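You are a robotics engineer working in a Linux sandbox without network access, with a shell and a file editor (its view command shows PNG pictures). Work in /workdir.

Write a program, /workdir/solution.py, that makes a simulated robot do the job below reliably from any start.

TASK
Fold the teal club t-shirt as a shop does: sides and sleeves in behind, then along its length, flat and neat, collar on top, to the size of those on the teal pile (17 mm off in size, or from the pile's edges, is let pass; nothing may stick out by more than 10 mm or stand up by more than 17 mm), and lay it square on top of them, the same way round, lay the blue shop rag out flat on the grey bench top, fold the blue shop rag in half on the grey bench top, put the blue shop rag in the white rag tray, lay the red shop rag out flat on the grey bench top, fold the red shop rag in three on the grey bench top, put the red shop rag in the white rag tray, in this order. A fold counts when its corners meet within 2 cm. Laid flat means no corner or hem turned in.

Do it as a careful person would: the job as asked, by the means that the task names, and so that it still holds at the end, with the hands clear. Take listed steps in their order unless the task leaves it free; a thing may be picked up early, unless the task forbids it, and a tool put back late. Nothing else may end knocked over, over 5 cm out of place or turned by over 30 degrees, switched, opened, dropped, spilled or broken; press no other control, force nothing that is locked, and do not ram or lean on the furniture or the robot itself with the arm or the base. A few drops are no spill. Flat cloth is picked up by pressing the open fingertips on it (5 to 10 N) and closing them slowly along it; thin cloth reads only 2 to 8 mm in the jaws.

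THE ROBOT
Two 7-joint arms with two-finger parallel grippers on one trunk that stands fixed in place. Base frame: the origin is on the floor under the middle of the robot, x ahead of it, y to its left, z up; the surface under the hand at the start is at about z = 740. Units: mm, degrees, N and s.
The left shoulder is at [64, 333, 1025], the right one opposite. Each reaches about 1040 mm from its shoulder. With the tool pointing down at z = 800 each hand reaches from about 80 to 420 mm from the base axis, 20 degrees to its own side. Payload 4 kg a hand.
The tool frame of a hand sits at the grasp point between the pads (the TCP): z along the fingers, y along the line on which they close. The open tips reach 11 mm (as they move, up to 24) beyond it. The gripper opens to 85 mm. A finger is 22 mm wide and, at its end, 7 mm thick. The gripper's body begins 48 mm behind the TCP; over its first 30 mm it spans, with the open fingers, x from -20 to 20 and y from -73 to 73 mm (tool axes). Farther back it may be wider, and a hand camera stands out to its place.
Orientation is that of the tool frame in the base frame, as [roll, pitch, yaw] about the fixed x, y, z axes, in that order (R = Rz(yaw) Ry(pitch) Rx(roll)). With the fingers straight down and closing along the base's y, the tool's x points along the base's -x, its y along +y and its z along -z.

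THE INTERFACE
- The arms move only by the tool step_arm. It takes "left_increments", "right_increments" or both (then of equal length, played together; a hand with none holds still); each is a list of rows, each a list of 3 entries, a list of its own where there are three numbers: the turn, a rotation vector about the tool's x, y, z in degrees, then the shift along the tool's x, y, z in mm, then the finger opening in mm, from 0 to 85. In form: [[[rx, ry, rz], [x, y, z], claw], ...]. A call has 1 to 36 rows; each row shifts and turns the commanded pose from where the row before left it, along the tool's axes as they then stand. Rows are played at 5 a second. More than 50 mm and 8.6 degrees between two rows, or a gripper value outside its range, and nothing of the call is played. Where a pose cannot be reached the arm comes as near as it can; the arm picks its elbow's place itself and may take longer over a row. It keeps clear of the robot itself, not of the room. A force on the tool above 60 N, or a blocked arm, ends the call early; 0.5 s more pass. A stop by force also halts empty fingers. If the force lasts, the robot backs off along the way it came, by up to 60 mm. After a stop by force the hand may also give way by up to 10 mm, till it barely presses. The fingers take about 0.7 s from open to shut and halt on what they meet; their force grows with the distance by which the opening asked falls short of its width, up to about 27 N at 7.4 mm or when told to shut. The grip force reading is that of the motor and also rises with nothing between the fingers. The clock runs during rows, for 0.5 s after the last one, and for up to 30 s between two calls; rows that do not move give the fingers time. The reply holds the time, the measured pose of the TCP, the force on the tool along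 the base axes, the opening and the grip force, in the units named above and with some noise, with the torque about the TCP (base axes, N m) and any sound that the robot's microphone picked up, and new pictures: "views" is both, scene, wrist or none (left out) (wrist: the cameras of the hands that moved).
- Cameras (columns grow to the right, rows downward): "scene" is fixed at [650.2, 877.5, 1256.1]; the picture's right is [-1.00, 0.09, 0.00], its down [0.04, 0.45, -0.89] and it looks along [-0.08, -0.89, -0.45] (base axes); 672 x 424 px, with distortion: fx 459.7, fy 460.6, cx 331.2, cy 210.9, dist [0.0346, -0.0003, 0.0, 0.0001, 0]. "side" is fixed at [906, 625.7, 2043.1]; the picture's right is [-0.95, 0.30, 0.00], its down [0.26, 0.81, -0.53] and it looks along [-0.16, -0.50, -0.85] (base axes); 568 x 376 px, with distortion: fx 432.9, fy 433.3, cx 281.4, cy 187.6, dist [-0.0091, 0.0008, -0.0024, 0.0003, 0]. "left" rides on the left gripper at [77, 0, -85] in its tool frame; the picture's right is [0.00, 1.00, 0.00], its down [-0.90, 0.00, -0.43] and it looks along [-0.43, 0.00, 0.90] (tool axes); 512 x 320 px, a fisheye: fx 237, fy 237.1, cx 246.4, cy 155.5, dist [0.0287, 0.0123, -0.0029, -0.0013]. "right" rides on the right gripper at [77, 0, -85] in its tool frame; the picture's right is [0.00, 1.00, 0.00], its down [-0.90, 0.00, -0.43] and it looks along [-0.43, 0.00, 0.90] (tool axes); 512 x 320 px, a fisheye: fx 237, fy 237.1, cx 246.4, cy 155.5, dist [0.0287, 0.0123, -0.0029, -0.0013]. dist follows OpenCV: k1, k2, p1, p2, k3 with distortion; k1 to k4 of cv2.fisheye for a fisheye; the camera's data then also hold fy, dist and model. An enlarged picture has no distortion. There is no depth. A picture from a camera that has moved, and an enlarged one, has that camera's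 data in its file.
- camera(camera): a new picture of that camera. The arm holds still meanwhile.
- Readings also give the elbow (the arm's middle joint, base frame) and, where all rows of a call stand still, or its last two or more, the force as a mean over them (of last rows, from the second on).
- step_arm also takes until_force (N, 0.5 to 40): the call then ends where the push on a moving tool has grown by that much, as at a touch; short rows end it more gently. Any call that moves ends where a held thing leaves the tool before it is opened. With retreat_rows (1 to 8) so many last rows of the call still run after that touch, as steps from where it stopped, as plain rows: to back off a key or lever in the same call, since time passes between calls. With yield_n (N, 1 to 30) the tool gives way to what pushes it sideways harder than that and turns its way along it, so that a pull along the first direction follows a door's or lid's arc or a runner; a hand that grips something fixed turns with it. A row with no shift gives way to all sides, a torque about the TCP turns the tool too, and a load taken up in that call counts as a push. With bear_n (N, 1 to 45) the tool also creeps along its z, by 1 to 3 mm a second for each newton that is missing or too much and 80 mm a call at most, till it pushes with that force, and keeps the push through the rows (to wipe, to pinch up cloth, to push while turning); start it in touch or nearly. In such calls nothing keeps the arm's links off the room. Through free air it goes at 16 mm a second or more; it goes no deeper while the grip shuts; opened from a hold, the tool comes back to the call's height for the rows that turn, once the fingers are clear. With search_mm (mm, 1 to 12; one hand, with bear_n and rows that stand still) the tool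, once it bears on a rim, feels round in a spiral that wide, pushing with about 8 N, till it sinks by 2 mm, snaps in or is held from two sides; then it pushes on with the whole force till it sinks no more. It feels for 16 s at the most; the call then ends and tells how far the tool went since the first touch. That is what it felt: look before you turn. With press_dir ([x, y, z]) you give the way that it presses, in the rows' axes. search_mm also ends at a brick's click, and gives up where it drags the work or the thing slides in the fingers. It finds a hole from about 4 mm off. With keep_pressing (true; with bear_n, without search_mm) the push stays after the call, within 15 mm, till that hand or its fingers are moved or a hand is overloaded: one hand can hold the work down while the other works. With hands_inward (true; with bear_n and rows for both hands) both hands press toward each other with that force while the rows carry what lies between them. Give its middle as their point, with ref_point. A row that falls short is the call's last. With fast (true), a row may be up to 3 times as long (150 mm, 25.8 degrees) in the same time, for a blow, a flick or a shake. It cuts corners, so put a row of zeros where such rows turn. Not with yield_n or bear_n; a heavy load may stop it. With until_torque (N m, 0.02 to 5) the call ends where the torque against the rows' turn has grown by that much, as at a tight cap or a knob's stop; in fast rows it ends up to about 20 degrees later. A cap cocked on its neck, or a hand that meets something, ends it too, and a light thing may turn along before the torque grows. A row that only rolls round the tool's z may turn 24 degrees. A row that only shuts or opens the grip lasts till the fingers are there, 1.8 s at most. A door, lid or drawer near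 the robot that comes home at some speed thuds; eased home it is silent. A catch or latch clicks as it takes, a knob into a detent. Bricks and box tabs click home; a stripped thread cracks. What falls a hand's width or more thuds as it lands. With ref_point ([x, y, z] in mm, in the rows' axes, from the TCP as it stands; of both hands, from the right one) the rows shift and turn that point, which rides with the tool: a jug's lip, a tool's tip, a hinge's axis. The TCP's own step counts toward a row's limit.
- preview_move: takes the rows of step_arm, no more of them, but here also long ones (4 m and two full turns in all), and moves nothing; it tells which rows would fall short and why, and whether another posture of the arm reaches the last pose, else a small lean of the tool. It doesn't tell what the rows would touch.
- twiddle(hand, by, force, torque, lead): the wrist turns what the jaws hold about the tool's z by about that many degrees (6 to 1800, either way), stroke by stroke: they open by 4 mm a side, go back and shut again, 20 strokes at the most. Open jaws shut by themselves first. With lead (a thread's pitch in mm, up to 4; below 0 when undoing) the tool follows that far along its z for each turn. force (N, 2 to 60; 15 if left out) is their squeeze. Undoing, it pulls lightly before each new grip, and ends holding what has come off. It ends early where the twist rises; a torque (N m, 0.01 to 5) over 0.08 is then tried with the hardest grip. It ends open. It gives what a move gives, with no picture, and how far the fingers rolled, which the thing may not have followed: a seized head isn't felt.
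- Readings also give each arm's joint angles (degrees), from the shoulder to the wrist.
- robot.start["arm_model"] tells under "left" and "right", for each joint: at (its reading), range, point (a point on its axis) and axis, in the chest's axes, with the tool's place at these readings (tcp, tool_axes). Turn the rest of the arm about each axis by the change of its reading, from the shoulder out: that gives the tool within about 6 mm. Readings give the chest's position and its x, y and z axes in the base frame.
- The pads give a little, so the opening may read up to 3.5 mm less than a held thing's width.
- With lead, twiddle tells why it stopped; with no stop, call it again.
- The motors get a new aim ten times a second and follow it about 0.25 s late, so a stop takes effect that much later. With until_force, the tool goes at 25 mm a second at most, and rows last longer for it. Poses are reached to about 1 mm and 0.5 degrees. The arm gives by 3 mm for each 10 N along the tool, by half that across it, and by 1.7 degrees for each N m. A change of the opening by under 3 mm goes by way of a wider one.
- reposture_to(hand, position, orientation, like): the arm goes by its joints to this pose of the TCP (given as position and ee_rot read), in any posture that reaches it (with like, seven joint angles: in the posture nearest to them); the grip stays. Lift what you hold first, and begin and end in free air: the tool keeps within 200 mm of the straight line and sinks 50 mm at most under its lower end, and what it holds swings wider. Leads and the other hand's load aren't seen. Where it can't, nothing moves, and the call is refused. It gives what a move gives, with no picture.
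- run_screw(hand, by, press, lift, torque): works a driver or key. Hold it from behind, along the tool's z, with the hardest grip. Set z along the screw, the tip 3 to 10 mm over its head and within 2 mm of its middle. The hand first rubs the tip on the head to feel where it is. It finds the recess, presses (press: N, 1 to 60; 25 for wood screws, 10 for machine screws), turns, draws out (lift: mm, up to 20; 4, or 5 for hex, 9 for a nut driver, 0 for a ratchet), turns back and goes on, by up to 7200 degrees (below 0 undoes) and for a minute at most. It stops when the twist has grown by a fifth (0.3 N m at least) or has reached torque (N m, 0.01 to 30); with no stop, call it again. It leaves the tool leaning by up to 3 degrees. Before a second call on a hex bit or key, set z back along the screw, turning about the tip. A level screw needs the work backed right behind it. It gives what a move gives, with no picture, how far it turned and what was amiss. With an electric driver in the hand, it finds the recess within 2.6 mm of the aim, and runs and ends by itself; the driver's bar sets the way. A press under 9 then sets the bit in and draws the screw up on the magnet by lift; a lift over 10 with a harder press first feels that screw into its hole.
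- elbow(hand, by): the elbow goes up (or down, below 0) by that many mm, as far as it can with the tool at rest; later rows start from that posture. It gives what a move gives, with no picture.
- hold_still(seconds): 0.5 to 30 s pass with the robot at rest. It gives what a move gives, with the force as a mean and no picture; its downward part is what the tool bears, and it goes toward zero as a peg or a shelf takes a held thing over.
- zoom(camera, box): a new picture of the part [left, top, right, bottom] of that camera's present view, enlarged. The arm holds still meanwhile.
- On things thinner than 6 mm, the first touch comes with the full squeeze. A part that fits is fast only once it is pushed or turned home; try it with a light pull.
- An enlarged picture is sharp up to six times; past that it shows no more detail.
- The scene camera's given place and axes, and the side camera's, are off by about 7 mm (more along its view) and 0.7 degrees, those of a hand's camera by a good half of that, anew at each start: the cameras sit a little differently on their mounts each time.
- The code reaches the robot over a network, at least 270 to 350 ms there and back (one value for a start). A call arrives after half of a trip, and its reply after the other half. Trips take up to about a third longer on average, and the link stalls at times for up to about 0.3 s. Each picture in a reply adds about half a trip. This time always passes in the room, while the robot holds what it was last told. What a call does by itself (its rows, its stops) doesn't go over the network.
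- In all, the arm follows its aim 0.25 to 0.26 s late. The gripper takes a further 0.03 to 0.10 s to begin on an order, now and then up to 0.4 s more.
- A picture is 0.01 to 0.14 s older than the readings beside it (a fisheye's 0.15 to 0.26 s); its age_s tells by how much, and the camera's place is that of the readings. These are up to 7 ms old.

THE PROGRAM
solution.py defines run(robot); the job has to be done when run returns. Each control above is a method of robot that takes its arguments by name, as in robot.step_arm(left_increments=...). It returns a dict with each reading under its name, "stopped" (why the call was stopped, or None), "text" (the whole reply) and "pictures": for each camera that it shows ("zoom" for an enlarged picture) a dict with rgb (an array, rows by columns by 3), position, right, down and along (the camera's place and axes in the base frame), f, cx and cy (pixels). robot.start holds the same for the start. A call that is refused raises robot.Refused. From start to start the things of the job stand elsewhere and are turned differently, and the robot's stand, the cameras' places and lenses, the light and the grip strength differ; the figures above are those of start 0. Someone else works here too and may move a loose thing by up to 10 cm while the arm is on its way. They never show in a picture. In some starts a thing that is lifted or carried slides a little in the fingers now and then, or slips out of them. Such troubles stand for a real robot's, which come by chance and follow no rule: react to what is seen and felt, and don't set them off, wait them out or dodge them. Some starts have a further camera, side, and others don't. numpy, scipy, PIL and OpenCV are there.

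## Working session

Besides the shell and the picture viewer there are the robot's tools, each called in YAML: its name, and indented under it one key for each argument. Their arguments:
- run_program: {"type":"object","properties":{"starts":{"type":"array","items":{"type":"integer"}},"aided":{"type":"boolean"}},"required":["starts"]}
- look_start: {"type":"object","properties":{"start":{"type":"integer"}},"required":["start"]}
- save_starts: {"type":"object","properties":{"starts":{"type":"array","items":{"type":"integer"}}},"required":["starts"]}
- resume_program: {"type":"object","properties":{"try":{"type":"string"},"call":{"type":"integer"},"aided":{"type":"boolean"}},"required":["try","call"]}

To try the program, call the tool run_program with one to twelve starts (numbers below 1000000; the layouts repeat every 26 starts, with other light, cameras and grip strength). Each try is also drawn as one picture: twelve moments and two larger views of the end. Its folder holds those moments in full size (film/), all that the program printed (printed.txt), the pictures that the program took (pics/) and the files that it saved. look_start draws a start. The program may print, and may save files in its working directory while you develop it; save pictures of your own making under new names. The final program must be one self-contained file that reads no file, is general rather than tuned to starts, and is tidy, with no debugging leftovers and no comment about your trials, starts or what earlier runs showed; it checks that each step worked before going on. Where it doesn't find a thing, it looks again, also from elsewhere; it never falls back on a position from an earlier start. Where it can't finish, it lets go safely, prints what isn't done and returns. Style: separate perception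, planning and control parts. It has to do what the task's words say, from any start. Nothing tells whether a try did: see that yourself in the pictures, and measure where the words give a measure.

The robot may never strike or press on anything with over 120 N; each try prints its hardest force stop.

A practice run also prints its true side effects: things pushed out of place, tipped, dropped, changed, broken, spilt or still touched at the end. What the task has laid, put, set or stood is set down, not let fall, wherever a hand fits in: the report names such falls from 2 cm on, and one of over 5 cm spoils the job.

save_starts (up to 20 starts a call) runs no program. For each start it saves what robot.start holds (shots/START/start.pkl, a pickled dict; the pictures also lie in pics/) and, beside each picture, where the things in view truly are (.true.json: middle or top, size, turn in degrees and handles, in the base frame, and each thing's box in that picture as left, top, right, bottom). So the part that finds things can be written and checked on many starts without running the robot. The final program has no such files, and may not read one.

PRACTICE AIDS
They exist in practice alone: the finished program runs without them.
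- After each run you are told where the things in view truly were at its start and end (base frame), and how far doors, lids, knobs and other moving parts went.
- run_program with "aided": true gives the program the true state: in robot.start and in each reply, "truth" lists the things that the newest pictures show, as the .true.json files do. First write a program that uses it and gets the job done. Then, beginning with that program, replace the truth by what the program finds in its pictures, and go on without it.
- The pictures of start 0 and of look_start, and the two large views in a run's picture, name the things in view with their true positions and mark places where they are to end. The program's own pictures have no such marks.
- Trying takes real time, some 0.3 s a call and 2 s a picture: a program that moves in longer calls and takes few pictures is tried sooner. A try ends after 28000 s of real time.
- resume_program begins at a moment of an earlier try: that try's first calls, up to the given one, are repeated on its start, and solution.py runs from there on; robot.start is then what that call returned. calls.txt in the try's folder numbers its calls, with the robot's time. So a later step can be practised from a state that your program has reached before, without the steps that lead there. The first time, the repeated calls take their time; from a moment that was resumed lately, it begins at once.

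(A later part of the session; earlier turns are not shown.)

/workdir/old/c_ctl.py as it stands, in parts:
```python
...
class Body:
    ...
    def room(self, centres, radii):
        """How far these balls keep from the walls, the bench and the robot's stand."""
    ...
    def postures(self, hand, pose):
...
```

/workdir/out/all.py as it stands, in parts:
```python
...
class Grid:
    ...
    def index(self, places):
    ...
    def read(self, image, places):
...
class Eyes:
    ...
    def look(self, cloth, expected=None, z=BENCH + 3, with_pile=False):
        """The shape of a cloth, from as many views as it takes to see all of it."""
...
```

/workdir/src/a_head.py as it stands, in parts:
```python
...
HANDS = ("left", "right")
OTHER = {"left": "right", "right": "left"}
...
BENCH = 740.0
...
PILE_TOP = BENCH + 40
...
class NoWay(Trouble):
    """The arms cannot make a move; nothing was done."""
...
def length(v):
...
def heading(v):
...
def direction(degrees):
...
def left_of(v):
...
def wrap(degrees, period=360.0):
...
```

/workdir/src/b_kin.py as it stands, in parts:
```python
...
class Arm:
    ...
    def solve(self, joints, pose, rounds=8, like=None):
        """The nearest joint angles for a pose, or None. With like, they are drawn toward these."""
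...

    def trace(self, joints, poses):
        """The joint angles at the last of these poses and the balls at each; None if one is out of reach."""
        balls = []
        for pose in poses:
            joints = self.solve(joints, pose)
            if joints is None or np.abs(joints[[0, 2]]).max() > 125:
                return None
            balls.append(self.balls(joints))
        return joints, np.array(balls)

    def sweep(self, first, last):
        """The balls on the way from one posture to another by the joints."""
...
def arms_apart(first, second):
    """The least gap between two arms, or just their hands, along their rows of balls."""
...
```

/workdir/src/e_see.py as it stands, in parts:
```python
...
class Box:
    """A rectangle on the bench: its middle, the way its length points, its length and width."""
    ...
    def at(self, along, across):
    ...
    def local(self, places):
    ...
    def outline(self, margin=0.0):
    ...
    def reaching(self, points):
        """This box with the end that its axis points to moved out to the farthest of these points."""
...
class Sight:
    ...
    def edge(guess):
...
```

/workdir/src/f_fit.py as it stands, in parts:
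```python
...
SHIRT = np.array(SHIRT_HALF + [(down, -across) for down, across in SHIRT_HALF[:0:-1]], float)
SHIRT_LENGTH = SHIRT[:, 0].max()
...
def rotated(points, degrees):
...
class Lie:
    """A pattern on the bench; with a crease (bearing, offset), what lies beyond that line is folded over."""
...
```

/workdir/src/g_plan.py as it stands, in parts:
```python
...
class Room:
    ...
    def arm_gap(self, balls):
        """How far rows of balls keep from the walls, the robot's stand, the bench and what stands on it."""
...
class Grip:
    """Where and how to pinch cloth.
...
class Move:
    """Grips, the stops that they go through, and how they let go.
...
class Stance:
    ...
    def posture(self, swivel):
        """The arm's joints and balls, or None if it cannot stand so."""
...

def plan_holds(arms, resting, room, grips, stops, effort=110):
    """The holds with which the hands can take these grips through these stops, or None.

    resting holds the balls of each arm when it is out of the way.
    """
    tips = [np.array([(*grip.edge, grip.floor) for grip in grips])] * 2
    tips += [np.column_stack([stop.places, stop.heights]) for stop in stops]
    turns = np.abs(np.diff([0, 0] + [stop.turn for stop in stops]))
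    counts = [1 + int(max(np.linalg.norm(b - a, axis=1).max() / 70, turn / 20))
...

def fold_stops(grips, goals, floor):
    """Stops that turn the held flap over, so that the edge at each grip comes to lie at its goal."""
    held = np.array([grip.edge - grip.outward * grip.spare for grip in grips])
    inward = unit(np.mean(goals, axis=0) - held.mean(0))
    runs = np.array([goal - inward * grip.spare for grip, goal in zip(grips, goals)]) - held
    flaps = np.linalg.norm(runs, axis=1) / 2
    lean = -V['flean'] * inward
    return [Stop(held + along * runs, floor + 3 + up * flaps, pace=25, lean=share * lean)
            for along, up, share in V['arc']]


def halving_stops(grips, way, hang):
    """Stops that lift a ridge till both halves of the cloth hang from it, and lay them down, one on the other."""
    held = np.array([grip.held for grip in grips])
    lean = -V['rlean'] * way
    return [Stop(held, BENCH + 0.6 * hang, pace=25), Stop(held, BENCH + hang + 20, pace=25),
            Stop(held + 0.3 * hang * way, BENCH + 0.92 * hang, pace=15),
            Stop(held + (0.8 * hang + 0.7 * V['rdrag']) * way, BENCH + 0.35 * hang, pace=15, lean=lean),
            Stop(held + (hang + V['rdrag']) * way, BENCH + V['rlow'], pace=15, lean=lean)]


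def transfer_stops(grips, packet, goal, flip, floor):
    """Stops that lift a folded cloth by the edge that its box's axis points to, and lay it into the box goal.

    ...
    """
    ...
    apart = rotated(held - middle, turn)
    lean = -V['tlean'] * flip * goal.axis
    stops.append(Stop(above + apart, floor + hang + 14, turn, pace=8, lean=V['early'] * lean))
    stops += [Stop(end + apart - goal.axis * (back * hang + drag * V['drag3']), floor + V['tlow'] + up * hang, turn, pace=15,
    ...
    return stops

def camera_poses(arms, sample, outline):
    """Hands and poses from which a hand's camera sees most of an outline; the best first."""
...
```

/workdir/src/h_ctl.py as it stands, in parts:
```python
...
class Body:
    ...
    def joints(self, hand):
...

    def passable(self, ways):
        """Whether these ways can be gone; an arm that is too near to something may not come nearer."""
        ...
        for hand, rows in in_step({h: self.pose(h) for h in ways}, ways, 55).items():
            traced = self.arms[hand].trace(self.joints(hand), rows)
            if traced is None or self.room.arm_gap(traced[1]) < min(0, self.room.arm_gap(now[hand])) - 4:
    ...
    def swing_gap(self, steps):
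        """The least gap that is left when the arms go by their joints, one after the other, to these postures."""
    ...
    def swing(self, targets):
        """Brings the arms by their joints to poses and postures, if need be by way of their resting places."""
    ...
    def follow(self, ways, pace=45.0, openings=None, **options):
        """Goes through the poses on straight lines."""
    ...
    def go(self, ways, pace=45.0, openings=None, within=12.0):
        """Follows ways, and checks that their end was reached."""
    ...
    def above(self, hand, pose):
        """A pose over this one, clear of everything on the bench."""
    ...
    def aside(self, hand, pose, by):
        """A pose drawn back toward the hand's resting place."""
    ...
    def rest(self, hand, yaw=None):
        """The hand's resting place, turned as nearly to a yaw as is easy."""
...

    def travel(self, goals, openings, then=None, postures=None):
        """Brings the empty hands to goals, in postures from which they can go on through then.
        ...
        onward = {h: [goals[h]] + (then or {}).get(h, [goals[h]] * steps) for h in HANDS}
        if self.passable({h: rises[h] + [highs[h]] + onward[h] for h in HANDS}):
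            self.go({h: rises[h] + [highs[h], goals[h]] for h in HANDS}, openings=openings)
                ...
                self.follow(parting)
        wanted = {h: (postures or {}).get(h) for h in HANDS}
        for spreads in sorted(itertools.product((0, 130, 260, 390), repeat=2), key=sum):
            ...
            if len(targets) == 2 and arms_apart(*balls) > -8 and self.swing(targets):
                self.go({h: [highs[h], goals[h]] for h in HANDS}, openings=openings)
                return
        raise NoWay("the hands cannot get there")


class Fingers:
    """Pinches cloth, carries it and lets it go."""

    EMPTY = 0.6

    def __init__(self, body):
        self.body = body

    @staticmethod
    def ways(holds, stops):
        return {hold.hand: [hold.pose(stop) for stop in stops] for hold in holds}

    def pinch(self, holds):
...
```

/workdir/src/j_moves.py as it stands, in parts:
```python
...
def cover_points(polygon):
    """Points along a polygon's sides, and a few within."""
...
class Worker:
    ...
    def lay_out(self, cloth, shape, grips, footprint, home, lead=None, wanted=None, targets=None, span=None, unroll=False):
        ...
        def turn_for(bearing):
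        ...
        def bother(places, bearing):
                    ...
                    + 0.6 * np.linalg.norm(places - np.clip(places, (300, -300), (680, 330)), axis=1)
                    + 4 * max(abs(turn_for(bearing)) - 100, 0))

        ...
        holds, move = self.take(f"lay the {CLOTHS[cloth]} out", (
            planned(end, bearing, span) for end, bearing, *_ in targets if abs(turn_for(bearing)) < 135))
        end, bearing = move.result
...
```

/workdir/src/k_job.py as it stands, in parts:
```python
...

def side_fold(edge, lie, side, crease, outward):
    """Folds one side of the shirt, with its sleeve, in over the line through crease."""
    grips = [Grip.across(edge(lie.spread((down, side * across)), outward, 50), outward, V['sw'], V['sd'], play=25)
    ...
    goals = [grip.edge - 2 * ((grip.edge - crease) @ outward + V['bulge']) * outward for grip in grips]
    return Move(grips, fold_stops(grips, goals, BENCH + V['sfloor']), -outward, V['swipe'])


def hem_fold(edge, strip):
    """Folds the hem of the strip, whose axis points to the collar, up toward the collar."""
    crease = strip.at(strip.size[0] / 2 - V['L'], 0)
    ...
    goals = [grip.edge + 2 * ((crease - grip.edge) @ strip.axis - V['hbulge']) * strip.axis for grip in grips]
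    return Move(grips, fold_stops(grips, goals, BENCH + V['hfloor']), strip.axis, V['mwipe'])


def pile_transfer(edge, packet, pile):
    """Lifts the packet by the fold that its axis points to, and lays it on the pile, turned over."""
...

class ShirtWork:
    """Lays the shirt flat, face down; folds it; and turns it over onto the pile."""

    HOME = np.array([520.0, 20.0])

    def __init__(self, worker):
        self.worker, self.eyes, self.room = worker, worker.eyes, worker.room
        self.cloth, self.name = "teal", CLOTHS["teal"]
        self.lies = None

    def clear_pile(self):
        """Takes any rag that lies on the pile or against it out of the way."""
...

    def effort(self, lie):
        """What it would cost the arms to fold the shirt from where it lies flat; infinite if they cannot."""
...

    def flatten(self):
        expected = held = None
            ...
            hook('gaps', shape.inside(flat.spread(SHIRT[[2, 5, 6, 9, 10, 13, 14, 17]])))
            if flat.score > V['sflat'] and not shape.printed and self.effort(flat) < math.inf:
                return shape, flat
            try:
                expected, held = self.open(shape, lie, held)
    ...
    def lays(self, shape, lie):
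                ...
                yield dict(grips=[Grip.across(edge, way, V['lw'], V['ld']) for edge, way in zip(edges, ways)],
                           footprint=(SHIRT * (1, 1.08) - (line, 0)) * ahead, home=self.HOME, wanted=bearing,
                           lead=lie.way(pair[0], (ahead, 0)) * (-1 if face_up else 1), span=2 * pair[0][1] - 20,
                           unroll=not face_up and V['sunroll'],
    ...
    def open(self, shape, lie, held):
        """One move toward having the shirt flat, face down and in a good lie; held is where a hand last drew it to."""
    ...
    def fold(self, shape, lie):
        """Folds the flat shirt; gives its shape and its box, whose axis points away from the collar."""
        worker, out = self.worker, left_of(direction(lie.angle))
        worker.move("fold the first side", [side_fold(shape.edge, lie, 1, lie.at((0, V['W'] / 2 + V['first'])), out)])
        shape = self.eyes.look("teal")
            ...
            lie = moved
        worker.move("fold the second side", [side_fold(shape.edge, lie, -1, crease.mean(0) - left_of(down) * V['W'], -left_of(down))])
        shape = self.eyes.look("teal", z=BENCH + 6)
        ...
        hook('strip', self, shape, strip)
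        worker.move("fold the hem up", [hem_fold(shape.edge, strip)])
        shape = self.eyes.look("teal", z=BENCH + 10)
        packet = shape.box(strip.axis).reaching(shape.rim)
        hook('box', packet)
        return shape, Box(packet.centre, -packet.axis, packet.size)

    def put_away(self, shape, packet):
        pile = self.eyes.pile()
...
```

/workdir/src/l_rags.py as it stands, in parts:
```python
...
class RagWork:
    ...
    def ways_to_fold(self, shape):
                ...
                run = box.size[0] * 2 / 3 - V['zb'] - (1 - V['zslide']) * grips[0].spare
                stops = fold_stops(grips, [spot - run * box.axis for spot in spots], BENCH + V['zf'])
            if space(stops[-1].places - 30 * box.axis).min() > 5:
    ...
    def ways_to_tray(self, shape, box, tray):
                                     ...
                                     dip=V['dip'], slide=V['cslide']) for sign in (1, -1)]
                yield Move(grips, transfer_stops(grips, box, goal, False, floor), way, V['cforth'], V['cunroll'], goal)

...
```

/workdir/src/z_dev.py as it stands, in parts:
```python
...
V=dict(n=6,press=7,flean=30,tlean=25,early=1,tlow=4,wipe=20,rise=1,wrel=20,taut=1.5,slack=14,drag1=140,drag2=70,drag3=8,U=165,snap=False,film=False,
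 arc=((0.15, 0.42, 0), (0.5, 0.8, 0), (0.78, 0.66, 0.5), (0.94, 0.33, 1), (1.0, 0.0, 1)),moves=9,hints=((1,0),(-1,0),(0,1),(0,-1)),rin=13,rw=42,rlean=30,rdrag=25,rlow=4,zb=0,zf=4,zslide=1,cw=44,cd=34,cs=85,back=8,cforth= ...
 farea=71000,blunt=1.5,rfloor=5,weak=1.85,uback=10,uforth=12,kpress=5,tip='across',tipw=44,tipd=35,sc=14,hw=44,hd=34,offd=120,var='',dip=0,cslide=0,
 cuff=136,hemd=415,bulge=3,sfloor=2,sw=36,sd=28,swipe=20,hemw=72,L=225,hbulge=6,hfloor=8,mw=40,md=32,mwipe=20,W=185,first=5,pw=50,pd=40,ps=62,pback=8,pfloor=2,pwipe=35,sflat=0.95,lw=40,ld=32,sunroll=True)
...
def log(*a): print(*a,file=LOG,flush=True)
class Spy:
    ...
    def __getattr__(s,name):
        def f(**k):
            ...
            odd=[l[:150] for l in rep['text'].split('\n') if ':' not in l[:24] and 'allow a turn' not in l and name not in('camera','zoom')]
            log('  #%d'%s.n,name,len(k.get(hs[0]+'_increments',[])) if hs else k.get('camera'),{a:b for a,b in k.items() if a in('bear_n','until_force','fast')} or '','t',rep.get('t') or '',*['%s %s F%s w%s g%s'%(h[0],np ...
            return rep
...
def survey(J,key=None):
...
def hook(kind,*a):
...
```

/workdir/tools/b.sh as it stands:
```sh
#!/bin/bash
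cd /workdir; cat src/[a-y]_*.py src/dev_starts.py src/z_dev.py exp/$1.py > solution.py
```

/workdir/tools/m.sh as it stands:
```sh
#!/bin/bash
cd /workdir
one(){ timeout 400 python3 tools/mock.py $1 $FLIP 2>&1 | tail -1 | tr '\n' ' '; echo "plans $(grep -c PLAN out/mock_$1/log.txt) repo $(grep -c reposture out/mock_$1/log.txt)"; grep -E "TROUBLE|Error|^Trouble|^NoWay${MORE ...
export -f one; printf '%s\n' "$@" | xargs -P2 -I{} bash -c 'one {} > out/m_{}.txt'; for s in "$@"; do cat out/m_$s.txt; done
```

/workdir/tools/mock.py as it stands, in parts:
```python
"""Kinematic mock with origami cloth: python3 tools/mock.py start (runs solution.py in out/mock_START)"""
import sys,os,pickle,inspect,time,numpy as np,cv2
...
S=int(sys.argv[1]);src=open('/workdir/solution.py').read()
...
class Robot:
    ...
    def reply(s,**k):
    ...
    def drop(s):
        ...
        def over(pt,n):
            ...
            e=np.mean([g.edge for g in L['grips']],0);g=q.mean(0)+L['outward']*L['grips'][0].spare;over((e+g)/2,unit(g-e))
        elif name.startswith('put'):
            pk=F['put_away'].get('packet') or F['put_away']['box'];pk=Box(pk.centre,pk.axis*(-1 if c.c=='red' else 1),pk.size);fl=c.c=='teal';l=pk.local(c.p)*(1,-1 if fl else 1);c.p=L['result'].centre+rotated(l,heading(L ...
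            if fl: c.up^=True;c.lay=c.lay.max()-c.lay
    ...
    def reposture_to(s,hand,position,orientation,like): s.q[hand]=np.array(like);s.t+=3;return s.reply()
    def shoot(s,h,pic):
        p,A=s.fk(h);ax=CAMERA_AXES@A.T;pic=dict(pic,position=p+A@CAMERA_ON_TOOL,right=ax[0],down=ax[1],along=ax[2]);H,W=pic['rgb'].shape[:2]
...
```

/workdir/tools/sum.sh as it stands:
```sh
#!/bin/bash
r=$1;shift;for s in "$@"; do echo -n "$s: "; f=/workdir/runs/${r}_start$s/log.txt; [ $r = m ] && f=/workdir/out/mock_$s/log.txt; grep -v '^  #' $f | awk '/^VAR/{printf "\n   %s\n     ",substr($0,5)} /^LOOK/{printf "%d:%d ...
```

```bash
cd /workdir; sed -i 's/effort=110/effort=160/' src/g_plan.py; cat > exp/t3.py <<'E'
def main(J,start):
    J.eyes.survey();S=ShirtWork(J);S.clear_pile();S.good_lies=lambda:[]
    try: S.flatten()
    except Trouble:
        B=J.body
        for h in HANDS: log('L',h,B.pose(h),B.joints(h),J.room.arm_gap(B.arms[h].balls(B.joints(h))))
        log('L',arms_apart(*(B.arms[h].balls(B.joints(h)) for h in HANDS)))
        for h in HANDS:
            p=B.posture(h,B.rest(h));log('L rest',h,p,B.swing_gap([(h,B.rest(h),p)]),B.passable({h:[B.rest(h,B.pose(h)[3])]}))
            balls=B.arms[h].sweep(B.joints(h),p);log('L',J.room.arm_gap(balls),balls[:,-1,2].min(),arms_apart(balls,B.arms[OTHER[h]].balls(B.joints(OTHER[h]))))
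        for hand, pose in camera_poses(B.arms, J.eyes.sample, Box((530,50),(1,0),(350,580)).outline())[:6]:
            log('L',hand,pose)
            try: B.travel({hand:pose},{});log('L ok')
            except Trouble as e: log('L',e)
E
tools/b.sh t3; tools/m.sh 11 >/dev/null; grep -E '^L |PLAN|Error' out/mock_11/log.txt | sed 's/\.0//g' | cut -c1-170| head -40
```

```text
PLAN draw the blue rag out #12 l [710. 492.] [267.  -0.   0.] -> [800. 680.] [267.  19.   9.]
PLAN draw the teal t-shirt out #22 r [467.  -2.] [206.  -0.   0.] -> [580. 280.] [206.  12.  14.]
PLAN lay the teal t-shirt out #30 l [581. 279.] [176.  -0.   0.] -> [680. 290.] [182.   0.   0.] r [ 529. -204.] [173.   0.   0.] -> [ 680. -170.] [179.   0.   0.]
L left [697.9 297.8 890.  182.2   0.   -0. ] [ 18.6  56.5  42.8  53.2 -35.1  80.8  12.6] 1354312806832888
L right [ 697.9 -178.   890.   178.9    0.     0. ] [173.  -66.8 113.8  47.3  57.2  89.7 -36.4] 92.3584235654306
L 327.8824739754834
L rest left [-12.2   3.8   0.   96.3  -0.   79.9   0.2] 0 True
L 1354312806832888 868431280704408 327.8824739754834
L rest right [-9.2  3.4  0.  96.8 -0.  79.9  0.2] -133.67454873510815 False
L -133.67454873510815 868107284179738 327.8824739754834
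L left [ 498.9   50.  1042.9  180.    10.    -0. ]
L the hands cannot get there
L left [ 448.9   50.  1132.9  180.    10.    -0. ]
L the hands cannot get there
L right [ 498.9   50.  1042.9  180.    10.    -0. ]
L the hands cannot get there
L left [ 498.9   50.  1132.9  180.    10.    -0. ]
L the hands cannot get there
L right [ 448.9   50.  1132.9  180.    10.    -0. ]
L the hands cannot get there
L left [ 448.9   50.  1222.9  180.    10.    -0. ]
L the hands cannot get there
```

```bash
cd /workdir; python3 - <<'E'
p='src/b_kin.py';s=open(p).read()
s=s.replace('''        balls = []
        for pose in poses:
            joints = self.solve(joints, pose)
            if joints is None or np.abs(joints[[0, 2]]).max() > 125:
''','''        balls, most = [], max(125, np.abs(joints[[0, 2]]).max() + 30)
        for pose in poses:
            joints = self.solve(joints, pose)
            if joints is None or np.abs(joints[[0, 2]]).max() > most:
''');open(p,'w').write(s)
p='src/h_ctl.py';s=open(p).read()
s=s.replace('''                self.go({h: [highs[h], goals[h]] for h in HANDS}, openings=openings)
                return
        raise NoWay("the hands cannot get there")
''','''                self.go({h: [highs[h], goals[h]] for h in HANDS}, openings=openings)
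                return
        if not (retry and self.withdraw()):
            raise NoWay("the hands cannot get there")
        self.travel(goals, openings, then, postures, retry=False)

    def withdraw(self):
        """Takes the hands to their resting places on straight lines, as far as they can; tells whether one moved."""
        moved = False
        for hand in 2 * HANDS:
            pose = self.pose(hand)
            way = {hand: [self.above(hand, pose), self.rest(hand, pose[3])]}
            if length(pose[:3] - way[hand][-1][:3]) > 40 and self.passable(way):
                self.follow(way)
                moved = True
        return moved
''').replace("def travel(self, goals, openings, then=None, postures=None):","def travel(self, goals, openings, then=None, postures=None, retry=True):")
open(p,'w').write(s)

p='src/g_plan.py';s=open(p).read()
s=s.replace("def transfer_stops(grips, packet, goal, flip, floor):","def transfer_stops(grips, packet, goal, floor, flip=False, lean=0.0):").replace("    lean = -V['tlean'] * flip * goal.axis\n","    lean = -lean * goal.axis\n")
s=s.replace("pace=8, lean=V['early'] * lean)","pace=8, lean=lean)").replace('''pace=15,
                   lean=max(share, V['early']) * lean)
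              for back, drag, up, share in ((0.85, 1, 0.9, 0), (0.55, 0.6, 0.66, 0.5), (0.2, 0.2, 0.3, 1), (0, 0, 0, 1))]''','''pace=15, lean=lean)
              for back, drag, up in ((0.85, 1, 0.9), (0.55, 0.6, 0.66), (0.2, 0.2, 0.3), (0, 0, 0))]''')
open(p,'w').write(s)
p='src/l_rags.py';s=open(p).read()
s=s.replace("transfer_stops(grips, box, goal, False, floor)","transfer_stops(grips, box, goal, floor)");open(p,'w').write(s)

p='src/k_job.py';s=open(p).read()
a=s.index('def pile_transfer');b=s.index('class ShirtWork')
s=s[:a]+'''def fold_grips(edge, packet):
    """Grips on the fold that the packet's axis points to."""
    return [Grip.across(edge(packet.at(packet.size[0] / 2, across), packet.axis, 25), packet.axis, V['pw'], V['pd'], play=20)
            for across in (V['ps'], -V['ps'])]


def pile_transfers(edge, packet, pile):
    """The ways to lift the packet by its fold and lay it on the pile, turned over."""
    grips, goal = fold_grips(edge, packet), Box(pile.at(V['pback'], 0), -pile.axis, packet.size)
    for lean in sorted({V['tlean'], V['tlean'] / 2, 0}, reverse=True):
        yield Move(grips, transfer_stops(grips, packet, goal, PILE_TOP + V['pfloor'], True, lean), goal.axis, V['pwipe'], result=goal)


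'''+s[b:]
a=s.index('    def effort(');b=s.index('    def flatten(')
s=s[:a]+'''    def cost(self, moves):
        """What the first of these moves that the arms allow would cost them; infinite if there is none."""
        holds = next(filter(None, map(self.worker.holds, moves)), None)
        return holds[0].cost if holds else math.inf

    def effort(self, lie):
        """What it would cost the arms to fold the shirt from where it lies flat, and to put it away."""
        down, half, total = direction(lie.angle), V['W'] / 2, 0.0
        moves = [side_fold(as_planned, lie, side, lie.at((0, side * half)), side * left_of(down)) for side in (1, -1)]
        for move in moves + [hem_fold(as_planned, Box(lie.at((SHIRT_LENGTH / 2, 0)), -down, (SHIRT_LENGTH, 2 * half)))]:
            total += self.cost([move])
            if total == math.inf:
                return total
        packet = Box(lie.at((V['L'] / 2, 0)), down, (V['L'], 2 * half))
        return total + min(self.cost(pile_transfers(as_planned, packet, self.room.pile)), self.DETOUR)

    def good_lies(self):
        """The lies of the flat shirt from which all of the folding can be done; the easiest first."""
        def bother(places, bearing):
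            middles, hems = (places + direction(bearing) * SHIRT_LENGTH * share for share in (0.5, 1))
            return (0.3 * np.linalg.norm(middles - self.HOME, axis=1) + np.maximum(hems[:, 0] - 780, 0)
                    + 0.3 * abs(wrap(bearing, 180)) + 0.3 * abs(wrap(bearing - heading(self.room.pile.axis))))

        found = []
        for bearings in (range(-75, 76, 15), range(135, 226, 15)):
            placings = self.room.placings("teal", cover_points((SHIRT - (5, 0)) * (1, 1.06)), bearings, bother)
            for origin, angle, cost in itertools.islice(placings, 12):
                lie = Lie(SHIRT, *origin, angle)
                found.append((cost + self.effort(lie), lie))
                if sum(cost < self.DETOUR for cost, _ in found) >= 5:
                    break
            if sum(cost < self.DETOUR for cost, _ in found) >= 2:
                break
        hook('lies', *['%.0f:%d,%d,%d' % (cost, *lie.origin, lie.angle) for cost, lie in found])
        found.sort(key=lambda entry: entry[0])
        self.limit = found[0][0] + 200
        return [lie for cost, lie in found if cost < self.limit]

'''+s[b:]
s=s.replace('''            if flat.score > V['sflat'] and not shape.printed and self.effort(flat) < math.inf:
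                return shape, flat
''','''            if flat.score > V['sflat'] and not shape.printed:
                if self.effort(flat) < self.limit:
                    return shape, flat
                self.lies.sort(key=lambda good: length(good.origin - flat.origin) < 50 and abs(wrap(good.angle - flat.angle)) < 15)
''')
s=s.replace("home=self.HOME, wanted=bearing,","home=self.HOME,\n                           wanted=bearing + (self.lies[0].angle if self.lies else 0),")
s=s.replace("    HOME = np.array([520.0, 20.0])\n","    HOME = np.array([520.0, 20.0])\n    DETOUR = 500.0\n").replace("        self.lies = None\n","        self.lies, self.limit = [], math.inf\n")
a=s.index('    def put_away(')
s=s[:a]+'''    def turns(self, shape, packet):
        """Moves that put the packet down elsewhere on the bench; first those to where it can go on the pile from."""
        grips, pile = fold_grips(shape.edge, packet), self.room.pile

        def bother(places, bearing):
            return (0.4 * np.linalg.norm(places - self.HOME, axis=1) + abs(wrap(bearing - heading(pile.axis)))
                    + 3 * max(abs(wrap(bearing - heading(packet.axis))) - 90, 0))

        footprint = cover_points(Box((0, 0), (1, 0), packet.size + 60).outline())
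        goals = [Box(place, direction(bearing), packet.size) for place, bearing, _ in
                 itertools.islice(self.room.placings("teal", footprint, range(0, 360, 15), bother), 8)]
        handy = (goal for goal in goals if self.cost(pile_transfers(as_planned, goal, pile)) < math.inf)
        for goal in itertools.chain(handy, goals):
            yield Move(grips, transfer_stops(grips, packet, goal, BENCH + 2), goal.axis, 4, True, goal)

    def put_away(self, shape, packet):
        pile = self.eyes.pile()
        for _ in range(3):
            if self.cost(pile_transfers(shape.edge, packet, pile)) < math.inf:
                break
            goal = self.worker.move("turn the t-shirt", self.turns(shape, packet))
            shape, packet = self.look_at_packet(goal)
        goal = self.worker.move("put the t-shirt on the pile", pile_transfers(shape.edge, packet, pile))
        shape = self.eyes.look("teal", goal.outline(), z=PILE_TOP + 10, with_pile=True)
        box = shape.box(pile.axis).reaching(shape.rim)
        hook('box', box, pile.local(box.centre), wrap(heading(box.axis) - heading(pile.axis)))
        return shape, box

    def look_at_packet(self, expected):
        """The packet's shape and its box, whose axis points to its fold."""
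        shape = self.eyes.look("teal", expected.outline(), z=BENCH + 10)
        box = shape.box(-expected.axis).reaching(shape.rim)
        hook('box', box)
        return shape, Box(box.centre, -box.axis, box.size)
'''
s=s.replace('''        shape = self.eyes.look("teal", z=BENCH + 10)
        packet = shape.box(strip.axis).reaching(shape.rim)
        hook('box', packet)
        return shape, Box(packet.centre, -packet.axis, packet.size)
''','''        return self.look_at_packet(Box(strip.at((strip.size[0] - V['L']) / 2, 0), -strip.axis, (V['L'], V['W'])))
''')
open(p,'w').write(s)
p='tools/mock.py';s=open(p).read()
s=s.replace("elif name.startswith('put'):","elif name.startswith(('put','turn')):").replace("fl=c.c=='teal';","fl=c.c=='teal' and name[0]=='p';").replace("c.z=790 if c.c=='teal' else","c.z=750 if name[0]=='t' else 790 if c.c=='teal' else")
open(p,'w').write(s)
E
tools/b.sh e19; time tools/m.sh 2 7 8 11 14 19; tools/sum.sh m 2 7 8 11 14 19 | grep -v zb=; for s in 2 8 14 19; do grep LIES out/mock_$s/log.txt; done
```

```text
start 2 sim 683 s, real 71 s plans 22 repo 10
start 7 sim 558 s, real 46 s plans 18 repo 8
start 8 sim 579 s, real 44 s plans 19 repo 14
start 11 sim 104 s, real 50 s plans 3 repo 0
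TROUBLE no camera can be brought there
Trouble: no camera can be brought there
    log('TROUBLE',e);J.fingers.put_down();sh=J.eyes.look('teal')
Trouble: no camera can be brought there
start 14 sim 583 s, real 74 s plans 19 repo 8
start 19 sim 542 s, real 52 s plans 20 repo 10
2: 1:13 draw 2:32 3:25 draw 4:57 lay 5:97 lay 6:143 draw 7:57 lay 8:99 lay 9:143 fold 10:111 fold 11:76 fold 12:39 put 13:40 
     14:32 draw 15:32 slant 16:53 hem-V3 17:74 FLAT fold 18:37 put 19:41 
     20:13 draw 21:16 draw 22:28 slant 23:56 hem-V1 24:74 FLAT fold 25:25 put 26:27 27:8 
7: 1:13 draw 2:32 3:25 draw 4:57 lay 5:96 lay 6:143 fold 7:111 fold 8:76 fold 9:39 put 10:40 
     11:32 draw 12:35 slant 13:49 hem-V2 14:74 FLAT fold 15:37 put 16:41 
     17:13 draw 18:32 slant 19:51 hem-V4 20:73 FLAT fold 21:25 put 22:26 23:8 
8: 1:13 draw 2:32 3:25 draw 4:57 lay 5:98 lay 6:143 fold 7:111 fold 8:76 fold 9:39 put 10:40 
     11:32 draw 12:32 slant 13:46 hem-V3 14:74 FLAT fold 15:37 put 16:42 
     17:13 draw 18:16 draw 19:28 slant 20:52 hem-V1 21:73 FLAT fold 22:24 put 23:27 24:8 
11: 1:13 draw 2:32 3:25 draw 4:57 lay ![no camera can be brought there] CRASH CRASH 
14: 1:13 draw 2:32 3:25 draw 4:57 lay 5:97 lay 6:143 fold 7:111 fold 8:75 fold 9:39 turn 10:40 put 11:40 
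     12:32 draw 13:35 slant 14:50 hem-V2 15:74 FLAT fold 16:37 put 17:41 
     18:13 draw 19:32 slant 20:50 hem-V4 21:74 FLAT fold 22:25 put 23:27 24:8 
19: 1:13 draw 2:32 3:25 draw 4:57 lay 5:98 lay 6:143 fold 7:111 fold 8:76 fold 9:39 put 10:40 
     11:32 draw 12:35 slant 13:50 hem-V4 14:74 FLAT fold 15:37 put 16:41 
     17:13 draw draw draw 18:32 slant 19:51 hem-V2 20:73 FLAT fold 21:24 put 22:27 23:8 
LIES 249:340,0,15 inf:360,-60,30 213:340,140,-30 265:320,60,15 inf:400,-100,45 310:320,120,0 255:380,180,-45
LIES 255:400,260,-45 inf:380,40,30 287:480,260,-60 inf:440,-40,45 inf:440,320,-60 328:560,240,-75 inf:540,-120,60 294:540,300,-75 inf:480,0,45 inf:540,-60,60 inf:600,280,-75 inf:600,-120,75
LIES inf:420,260,-30 inf:660,300,-75 inf:680,240,-75 inf:460,40,45 inf:600,260,-60 inf:440,320,-45 inf:560,-40,60 inf:400,100,30 inf:360,260,-30 inf:660,-80,75 inf:480,260,-45 inf:520,0,60 709:780,160,180 689:780,240,195 734:740,200,180 inf:860,20,150 inf:900,-20,150 inf:900,60,150 inf:860,-60,135 inf:860,260,225 inf:900,200,210 inf:820,60,135 inf:880,-120,135 inf:800,80,165
LIES inf:400,280,-45 inf:480,280,-60 inf:380,60,30 326:560,260,-75 inf:460,-40,45 282:540,320,-75 inf:420,20,45 inf:600,220,-75 inf:540,-100,60 inf:600,300,-75 inf:520,-40,60 inf:640,260,-75
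real	2m55.428s
user	5m23.262s
sys	0m7.814s
```

```bash
cd /workdir; grep -E 'FIT|PLAN|TROUB' out/mock_2/log.txt | head -10 | cut -c1-200; cat > exp/t3.py <<'E'
def main(J,start):
    J.eyes.survey();S=ShirtWork(J);S.clear_pile();S.good_lies=lambda:[]
    B=J.body;old=B.note
    def note(r):
        if 'right_joint angles' in r: log('L',np.round(r['right_position']),np.round(r['right_joint angles']))
        return old(r)
    B.note=note
    try: S.flatten()
    except Trouble:
        h='right';q=B.joints(h)
        for p in np.linspace(B.pose(h),B.rest(h,B.pose(h)[3]),8):
            q=B.arms[h].solve(q,p,20)
            if q is None: break
            log('L way',p,q,J.room.arm_gap(B.arms[h].balls(q)))
E
tools/b.sh t3; tools/m.sh 11 >/dev/null; grep -E '^L |PLAN|Error' out/mock_11/log.txt | sed 's/\.0//g' | cut -c1-170| tail -22
```

```text
PLAN draw the blue rag out #14 l [707. 494.] [265.  -0.   0.] -> [800. 680.] [265.  19.   9.]
FIT flat 0.384 creased 0.500 True
PLAN draw the teal t-shirt out #24 r [332. 164.] [233.   0.  -0.] -> [580. 280.] [233.  12.  14.]
FIT flat 0.478 creased 0.687 True
PLAN lay the teal t-shirt out #32 l [580. 280.] [182.   0.  -0.] -> [680. 249.] [176.   0.   0.] r [ 631. -202.] [190.  -0.   0.] -> [ 680. -209.] [184.   0.   0.]
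FIT flat 0.692 creased 0.991 True
PLAN lay the teal t-shirt out #41 l [611. 260.] [25.  0.  0.] -> [466. 237.] [126.   0.   0.] r [395.  10.] [74.  0.  0.] -> [734.  83.] [175.  13.   8.]
FIT flat 0.992 creased 0.992 False
PLAN draw the teal t-shirt out #54 r [797.  -0.] [251.  10.  28.] -> [580. 280.] [251.  12.  14.]
FIT flat 0.481 creased 0.685 False
L [462.  10. 765.] [ 63.  54.  40.  90. -41.  52.  18.]
L [575. -21. 995.] [ 60.  41.  54.  72. -34.  70.  17.]
L [575. 274. 770.] [ 61.  74.  45.  38. -49.  61.  -7.]
L [575. 294. 826.] [ 59.  74.  47.  25. -47.  70. -14.]
L [ 390. -382. 1080.] [55.  5. 70. 98. -4. 80. 42.]
PLAN lay the teal t-shirt out #30 l [581. 279.] [176.  -0.   0.] -> [680. 290.] [182.   0.   0.] r [ 529. -204.] [173.   0.   0.] -> [ 680. -170.] [179.   0.   0.]
L [ 530. -192.  770.] [ 47.  54.  52.  98. -52.  54.  19.]
L [ 531. -192.  765.] [ 47.  55.  51.  98. -52.  54.  19.]
L [ 310. -166. 1084.] [111. -10.  69. 103.   9.  81. -46.]
L [ 310. -176. 1084.] [110. -12.  67. 103.  11.  82. -47.]
L [ 680. -169.  767.] [173. -70. 128.  60.  52.  71. -41.]
L [ 698. -178.  823.] [173. -69. 123.  53.  53.  80. -37.]
L [ 698. -178.  890.] [173. -67. 114.  47.  57.  90. -36.]
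L [ 698. -178.  890.] [173. -67. 114.  47.  57.  90. -36.]
L way [ 697.9 -178.   890.   178.9    0.     0. ] [173.  -66.8 113.8  47.3  57.2  89.7 -36.4] 92.3584235654306
L way [ 653.9 -207.1  917.1  178.9    0.     0. ] [164.8 -60.8 111.1  61.5  54.6  87.5 -41. ] 4315989746164166
L way [ 609.9 -236.3  944.3  178.9    0.     0. ] [157.  -55.3 107.9  72.2  51.6  86.2 -43.4] 4931155562751655
L way [ 565.9 -265.4  971.4  178.9    0.     0. ] [149.  -49.9 103.8  80.7  48.2  85.6 -44.1] -27.65704265175009
L way [ 522.  -294.6  998.6  178.9    0.     0. ] [140.  -44.8  98.8  87.5  44.3  85.6 -43.1] -53.212937881095286
L way [ 478.  -323.7 1025.7  178.9    0.     0. ] [129.6 -40.2  92.3  92.7  40.2  86.5 -40.6] -72.69679062117598
L way [ 434.  -352.9 1052.9  178.9    0.     0. ] [117.5 -36.3  84.2  96.3  36.1  88.4 -37. ] -86.62374356719238
L way [ 390.  -382.  1080.   178.9    0.     0. ] [104.1 -34.3  74.2  98.3  32.8  91.8 -33. ] -97.58898200197757
```

```bash
cd /workdir; python3 - <<'E'
p='src/b_kin.py';s=open(p).read()
s=s.replace('''    def trace(self, joints, poses):
        """The joint angles at the last of these poses and the balls at each; None if one is out of reach."""
        balls, most = [], max(125, np.abs(joints[[0, 2]]).max() + 30)
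''','''    def trace(self, joints, poses, most=115.0):
        """The joint angles at the last of these poses and the balls at each.

        None if a pose is out of reach, or if the shoulder would twist by more than most.
        """
        balls = []
''');open(p,'w').write(s)
p='src/h_ctl.py';s=open(p).read()
s=s.replace("def passable(self, ways):","def passable(self, ways, twist=360.0):").replace("traced = self.arms[hand].trace(self.joints(hand), rows)","traced = self.arms[hand].trace(self.joints(hand), rows, twist)")
s=s.replace("if self.passable({h: rises[h] + [highs[h]] + onward[h] for h in HANDS}):","if self.passable({h: rises[h] + [highs[h]] + onward[h] for h in HANDS}, 100 if retry else 360):")
s=s.replace('''        if not (retry and self.withdraw()):
            raise NoWay("the hands cannot get there")
''','''        if not retry:
            raise NoWay("the hands cannot get there")
        self.withdraw()
''')
a=s.index("    def withdraw(");b=s.index("class Fingers")
s=s[:a]+'''    def withdraw(self):
        """Raises the elbows and takes the hands to their resting places on straight lines, as far as they can go."""
        for hand in 2 * HANDS:
            if np.abs(self.joints(hand)[[0, 2]]).max() > 100:
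                with contextlib.suppress(self.robot.Refused):
                    self.note(self.robot.elbow(hand=hand, by=150))
            pose = self.pose(hand)
            way = {hand: [self.above(hand, pose), self.rest(hand, pose[3])]}
            if length(pose[:3] - way[hand][-1][:3]) > 40 and self.passable(way):
                self.follow(way)


'''+s[b:]
open(p,'w').write(s)
p='src/j_moves.py';s=open(p).read()
s=s.replace('''        def bother(places, bearing):
            behind =''','''        def crosses(bearing):
            apart = [rotated(gap, turn)[1] for turn in np.linspace(0, turn_for(bearing), 9)]
            return min(apart) < -115 and max(apart) > 115

        def bother(places, bearing):
            behind =''')
s=s.replace("                    + 4 * max(abs(turn_for(bearing)) - 100, 0))","                    + 4 * max(abs(turn_for(bearing)) - 100, 0) + 1000 * crosses(bearing))")
s=s.replace("if abs(turn_for(bearing)) < 135))","if abs(turn_for(bearing)) < 135 and not crosses(bearing)))")
open(p,'w').write(s)
p='src/z_dev.py';s=open(p).read()
s=s.replace("'%s %s F%s w%s g%s'%(h[0],np.round(rep[h+'_position']).astype(int),np.array(rep[h+'_force']),rep[h+'_width'],rep[h+'_gripper_force'])","'%s %s F%s w%s q%s'%(h[0],np.round(rep[h+'_position']).astype(int),np.array(rep[h+'_force']),rep[h+'_width'],np.round(rep[h+'_joint angles'][:3]).astype(int))");open(p,'w').write(s)
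p='tools/mock.py';s=open(p).read()
s=s.replace("    def shoot(","    def elbow(s,hand,by): print('ELBOW');return s.reply()\n    def shoot(");open(p,'w').write(s)
E
tools/b.sh e19; time tools/m.sh 2 11 1 3 5 15; tools/sum.sh m 2 11 1 3 5 15 | grep -v zb=
```

```text
start 2 sim 616 s, real 53 s plans 20 repo 12
start 11 sim 560 s, real 72 s plans 18 repo 10
start 1 sim 580 s, real 44 s plans 19 repo 12
start 3 sim 583 s, real 54 s plans 19 repo 8
start 5 sim 561 s, real 34 s plans 18 repo 8
start 15 sim 586 s, real 59 s plans 20 repo 8
TROUBLE the hands cannot fold the hem up
2: 1:13 draw 2:32 3:25 draw 4:57 lay 5:97 lay 6:143 lay 7:143 fold 8:111 fold 9:75 fold 10:39 put 11:40 
     12:32 draw 13:32 slant 14:48 hem-V3 15:74 FLAT fold 16:37 put 17:41 
     18:13 draw 19:16 draw 20:27 slant 21:56 hem-V1 22:74 FLAT fold 23:25 put 24:27 25:9 
11: 1:13 draw 2:32 3:25 draw 4:57 lay 5:97 lay 6:143 fold 7:111 fold 8:76 fold 9:39 put 10:40 
     11:32 draw 12:28 slant 13:43 hem-V1 14:74 FLAT fold 15:37 put 16:41 
     17:13 draw 18:26 slant 19:45 hem-V3 20:74 FLAT fold 21:25 put 22:27 23:8 
1: 1:13 draw 2:32 3:25 draw 4:57 lay 5:97 lay 6:143 lay 7:143 fold 8:111 fold 9:76 fold 10:39 put 11:40 
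     12:32 draw 13:35 slant 14:48 hem-V2 15:74 FLAT fold 16:37 put 17:41 
     18:13 draw 19:32 slant 20:51 hem-V4 21:74 FLAT fold 22:25 put 23:27 24:8 
3: 1:13 draw 2:32 3:25 draw 4:57 lay 5:98 lay 6:143 lay 7:143 fold 8:111 fold 9:76 fold 10:39 put 11:40 
     12:32 draw 13:35 slant 14:49 hem-V4 15:74 FLAT fold 16:36 put 17:41 
     18:13 draw 19:32 slant 20:50 hem-V2 21:74 FLAT fold 22:25 put 23:27 24:8 
5: 1:13 draw 2:32 3:25 draw 4:57 lay 5:97 lay 6:143 fold 7:111 fold 8:76 fold 9:39 put 10:40 
     11:32 draw 12:28 slant 13:56 hem-V1 14:74 FLAT fold 15:37 put 16:41 
     17:13 draw 18:26 slant 19:49 hem-V3 20:74 FLAT fold 21:25 put 22:27 23:8 
15: 1:13 draw 2:32 3:25 draw 4:57 lay 5:97 lay 6:143 lay 7:142 fold 8:111 fold 9:76 fold ![the hands cannot fold the hem up] 10:76 draw 11:57 
     12:32 draw 13:32 slant 14:48 hem-V3 15:74 FLAT fold 16:37 put 17:41 
     18:13 draw 19:16 draw 20:28 slant 21:52 hem-V1 22:74 FLAT fold 23:25 put 24:27 25:9 
real	3m6.174s
user	5m6.363s
sys	0m8.890s
```

```bash
cd /workdir; grep -E 'LIES|PLAN fold|BOX' out/mock_15/log.txt | head -5 | cut -c1-200; python3 - <<'E'
p='src/g_plan.py';s=open(p).read()
s=s.replace("def fold_stops(grips, goals, floor):","def fold_stops(grips, goals, floor, lean):").replace("    lean = -V['flean'] * inward\n","").replace("pace=25, lean=share * lean)\n            for along, up, share in V['arc']]","pace=25, lean=-share * lean * inward)\n            for along, up, share in V['arc']]")
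open(p,'w').write(s)
p='src/l_rags.py';s=open(p).read()
s=s.replace("BENCH + V['zf'])","BENCH + V['zf'], V['flean'])");open(p,'w').write(s)
p='src/k_job.py';s=open(p).read()
s=s.replace('''def side_fold(edge, lie, side, crease, outward):
    """Folds one side''','''def side_folds(edge, lie, side, crease, outward):
    """The ways to fold one side''').replace('''    return Move(grips, fold_stops(grips, goals, BENCH + V['sfloor']), -outward, V['swipe'])''','''    return (Move(grips, fold_stops(grips, goals, BENCH + V['sfloor'], lean), -outward, V['swipe']) for lean in (30, 12))''')
s=s.replace('''def hem_fold(edge, strip):
    """Folds the hem''','''def hem_folds(edge, strip):
    """The ways to fold the hem''').replace('''    return Move(grips, fold_stops(grips, goals, BENCH + V['hfloor']), strip.axis, V['mwipe'])''','''    return (Move(grips, fold_stops(grips, goals, BENCH + V['hfloor'], lean), strip.axis, V['mwipe']) for lean in (30, 12, 0))''')
s=s.replace('''        moves = [side_fold(as_planned, lie, side, lie.at((0, side * half)), side * left_of(down)) for side in (1, -1)]
        for move in moves + [hem_fold(as_planned, Box(lie.at((SHIRT_LENGTH / 2, 0)), -down, (SHIRT_LENGTH, 2 * half)))]:
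            total += self.cost([move])
''','''        folds = [side_folds(as_planned, lie, side, lie.at((0, side * half)), side * left_of(down)) for side in (1, -1)]
        for moves in folds + [hem_folds(as_planned, Box(lie.at((SHIRT_LENGTH / 2, 0)), -down, (SHIRT_LENGTH, 2 * half)))]:
            total += self.cost(moves)
''')
s=s.replace('''        holds = next(filter(None, map(self.worker.holds, moves)), None)
        return holds[0].cost if holds else math.inf
''','''        return next((holds[0].cost + 60 * rank for rank, holds in enumerate(map(self.worker.holds, moves)) if holds), math.inf)
''')
s=s.replace("[side_fold(shape.edge, lie, 1, lie.at((0, V['W'] / 2 + V['first'])), out)]","side_folds(shape.edge, lie, 1, lie.at((0, V['W'] / 2 + V['first'])), out)").replace("[side_fold(shape.edge, lie, -1, crease.mean(0) - left_of(down) * V['W'], -left_of(down))]","side_folds(shape.edge, lie, -1, crease.mean(0) - left_of(down) * V['W'], -left_of(down))").replace("[hem_fold(shape.edge, strip)]","hem_folds(shape.edge, strip)")
open(p,'w').write(s)
E
tools/b.sh e19; time tools/m.sh 15 9; tools/sum.sh m 15 9 | grep -v zb=; grep -E 'LIES|PLAN fold|BOX' out/mock_15/log.txt | head -5 | cut -c1-200
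```

```text
LIES 228:340,200,-30 270:400,200,-45 302:360,60,15 inf:280,200,-30 inf:360,0,30 292:320,100,15 inf:260,180,0 203:360,260,-45
PLAN fold the first side #66 l [871.  67.] [115.  19. -41.] -> [626.  66.] [115.  30.   0.] r [ 796. -212.] [115.   6. -14.] -> [ 703. -213.] [115.  30.   0.]
PLAN fold the second side #75 l [409.  65.] [90.  0.  0.] -> [664.  66.] [ 90. -11.  -8.] r [ 482. -213.] [270.   0.   0.] -> [ 592. -213.] [270. -30.  -0.]
BOX [642.5 -13.5] 89.9 [427.1 181. ]
PLAN fold the hem up #82 l [ 570. -227.] [180.  30.  -0.] -> [571. 133.] [180.  32. -30.] r [ 714. -227.] [180.   0.   0.] -> [715. 133.] [180.  23.  -2.]
start 15 sim 586 s, real 51 s plans 22 repo 8
TROUBLE the hands cannot fold the hem up
start 9 sim 517 s, real 31 s plans 17 repo 8
15: 1:13 draw 2:32 3:25 draw 4:57 lay 5:97 lay 6:143 lay 7:142 fold 8:111 fold 9:76 fold fold fold ![the hands cannot fold the hem up] 10:76 draw 11:57 
     12:32 draw 13:32 slant 14:48 hem-V3 15:74 FLAT fold 16:37 put 17:41 
     18:13 draw 19:16 draw 20:28 slant 21:52 hem-V1 22:74 FLAT fold 23:25 put 24:27 25:9 
9: 1:25 draw 2:57 lay 3:97 lay 4:143 fold 5:111 fold 6:76 fold 7:39 put 8:40 
     9:13 draw 10:32 slant 11:49 hem-V4 12:74 FLAT fold 13:37 put 14:42 
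     15:13 draw 16:32 slant 17:46 hem-V2 18:74 FLAT fold 19:25 put 20:27 21:9 
LIES 228:340,200,-30 270:400,200,-45 302:360,60,15 251:280,200,-30 inf:360,0,30 292:320,100,15
PLAN fold the first side #66 l [871.  67.] [115.  19. -41.] -> [626.  66.] [115.  30.   0.] r [ 796. -212.] [115.   6. -14.] -> [ 703. -213.] [115.  30.   0.]
PLAN fold the second side #75 l [409.  65.] [90.  0.  0.] -> [664.  66.] [ 90. -11.  -8.] r [ 482. -213.] [270.   0.   0.] -> [ 592. -213.] [270. -30.  -0.]
BOX [642.5 -13.5] 89.9 [427.1 181. ]
PLAN fold the hem up #82 l [ 570. -227.] [180.  30.  -0.] -> [571. 133.] [180.  32. -30.] r [ 714. -227.] [180.   0.   0.] -> [715. 133.] [180.  23.  -2.]
real	0m51.550s
user	1m20.091s
sys	0m2.496s
```

```bash
cd /workdir; cat > exp/t4.py <<'E'
def main(J,start):
    survey(J,'m%s'%start);B=J.body
    m=next(hem_folds(as_planned,Box((642.5,-13.5),direction(90),(427,181))));H=J.holds(m)
    goals={h.hand:h.pinch for h in H};highs={h:B.above(h,goals[h]) for h in HANDS}
    log('L',*[(h.hand,h.pinch,h.posture) for h in H])
    for sp in itertools.product((0,130,260),repeat=2):
        T={};balls=[];out=[]
        for hd,s in zip(H,sp):
            h=hd.hand;wait=B.aside(h,highs[h],s);t=B.arms[h].trace(hd.posture,[*np.linspace(goals[h],highs[h],4),*np.linspace(highs[h],wait,6)])
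            out.append(t and int(J.room.arm_gap(t[1])))
            if t: T[h]=wait,t[0];balls.append(t[1])
        if len(T)==2: out+=[int(arms_apart(*balls))]+[int(B.swing_gap([(h,*T[h]) for h in o])) for o in(HANDS,HANDS[::-1])]
        log('L',sp,out)
E
tools/b.sh t4; tools/m.sh 15 >/dev/null; grep -E '^L |PLAN|Error' out/mock_15/log.txt | sed 's/\.0//g' | cut -c1-270| tail -22
```

```text
L ('left', array([ 559.5, -215. ,  773.5,  180. ,   30. ,   -0. ]), array([ 65.5,  64.8,  19.2,  58.4,  12.2,  42.8, -67.3])) ('right', array([ 714.5, -215. ,  771. ,  180. ,    0. ,    0. ]), array([ 9.8, 64. , -0. , 50.3,  0. , 65.7, -9.8]))
L (0, 0) [16, 15, -23, -67, -23]
L (0, 130) [16, 15, -28, -67, -28]
L (0, 260) [16, 15, -48, -67, 0]
L (130, 0) [16, 15, -23, -10, 0]
L (130, 130) [16, 15, -23, -10, 0]
L (130, 260) [16, 15, -23, -10, 0]
L (260, 0) [16, 15, -23, 0, 0]
L (260, 130) [16, 15, -23, 0, 0]
L (260, 260) [16, 15, -23, 0, 0]
```

```bash
cd /workdir; python3 - <<'E'
p='src/h_ctl.py';s=open(p).read()
a=s.index("        wanted = {h: (postures or {}).get(h) for h in HANDS}");b=s.index("        if not retry:")
s=s[:a]+'''        if self.swing_in(goals, highs, postures or {}, openings):
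            return
'''+s[b:]
s=s.replace('''    def withdraw(self):
''','''    def swing_in(self, goals, highs, postures, openings):
        """Swings the arms to waiting places and goes on to the goals, with both hands at once or one by one."""
        for spreads in sorted(itertools.product((0, 130, 260, 390), repeat=2), key=sum):
            targets, balls = {}, {}
            for hand, spread in zip(HANDS, spreads):
                start = goals[hand] if hand in postures else highs[hand]
                known = postures[hand] if hand in postures else self.posture(hand, start)
                wait = self.aside(hand, highs[hand], spread)
                traced = self.arms[hand].trace(known, [*np.linspace(start, highs[hand], 4), *np.linspace(highs[hand], wait, 6)])
                if traced and self.room.arm_gap(traced[1]) > -6:
                    targets[hand], balls[hand] = (wait, traced[0]), traced[1]
            if len(targets) < 2:
                continue
            orders = [[HANDS]] * bool(arms_apart(*balls.values()) > -8)
            orders += [[(a,), (b,)] for a, b in itertools.permutations(HANDS)
                       if min(arms_apart(balls[a], balls[b][-1]), arms_apart(balls[a][0], balls[b])) > -8]
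            if orders and self.swing(targets):
                for hands in orders[0]:
                    self.go({h: [highs[h], goals[h]] for h in hands}, openings=openings)
                return True
        return False

    def withdraw(self):
''')
open(p,'w').write(s)
E
sed -i 's/self.limit = found\[0\]\[0\] + 200/self.limit = found[0][0] + 130/' src/k_job.py; tools/b.sh e19; time tools/m.sh 15 0; tools/sum.sh m 15 0 | grep -v zb=
```

```text
start 15 sim 623 s, real 56 s plans 20 repo 14
start 0 sim 556 s, real 41 s plans 18 repo 12
15: 1:13 draw 2:32 3:25 draw 4:57 lay 5:97 lay 6:143 lay 7:142 fold 8:111 fold 9:76 fold 10:39 put 11:40 
     12:32 draw 13:32 slant 14:49 hem-V3 15:74 FLAT fold 16:37 put 17:41 
     18:13 draw 19:16 draw 20:28 slant 21:45 hem-V1 22:74 FLAT fold 23:25 put 24:27 25:9 
0: 1:25 draw 2:57 lay 3:97 lay 4:143 fold 5:111 fold 6:76 fold 7:39 put 8:40 
     9:13 draw 10:16 draw 11:27 slant 12:52 hem-V1 13:74 FLAT fold 14:36 put 15:41 
     16:13 draw 17:26 slant 18:49 hem-V3 19:74 FLAT fold 20:25 put 21:27 22:8 
real	0m56.687s
user	1m34.566s
sys	0m2.834s
```

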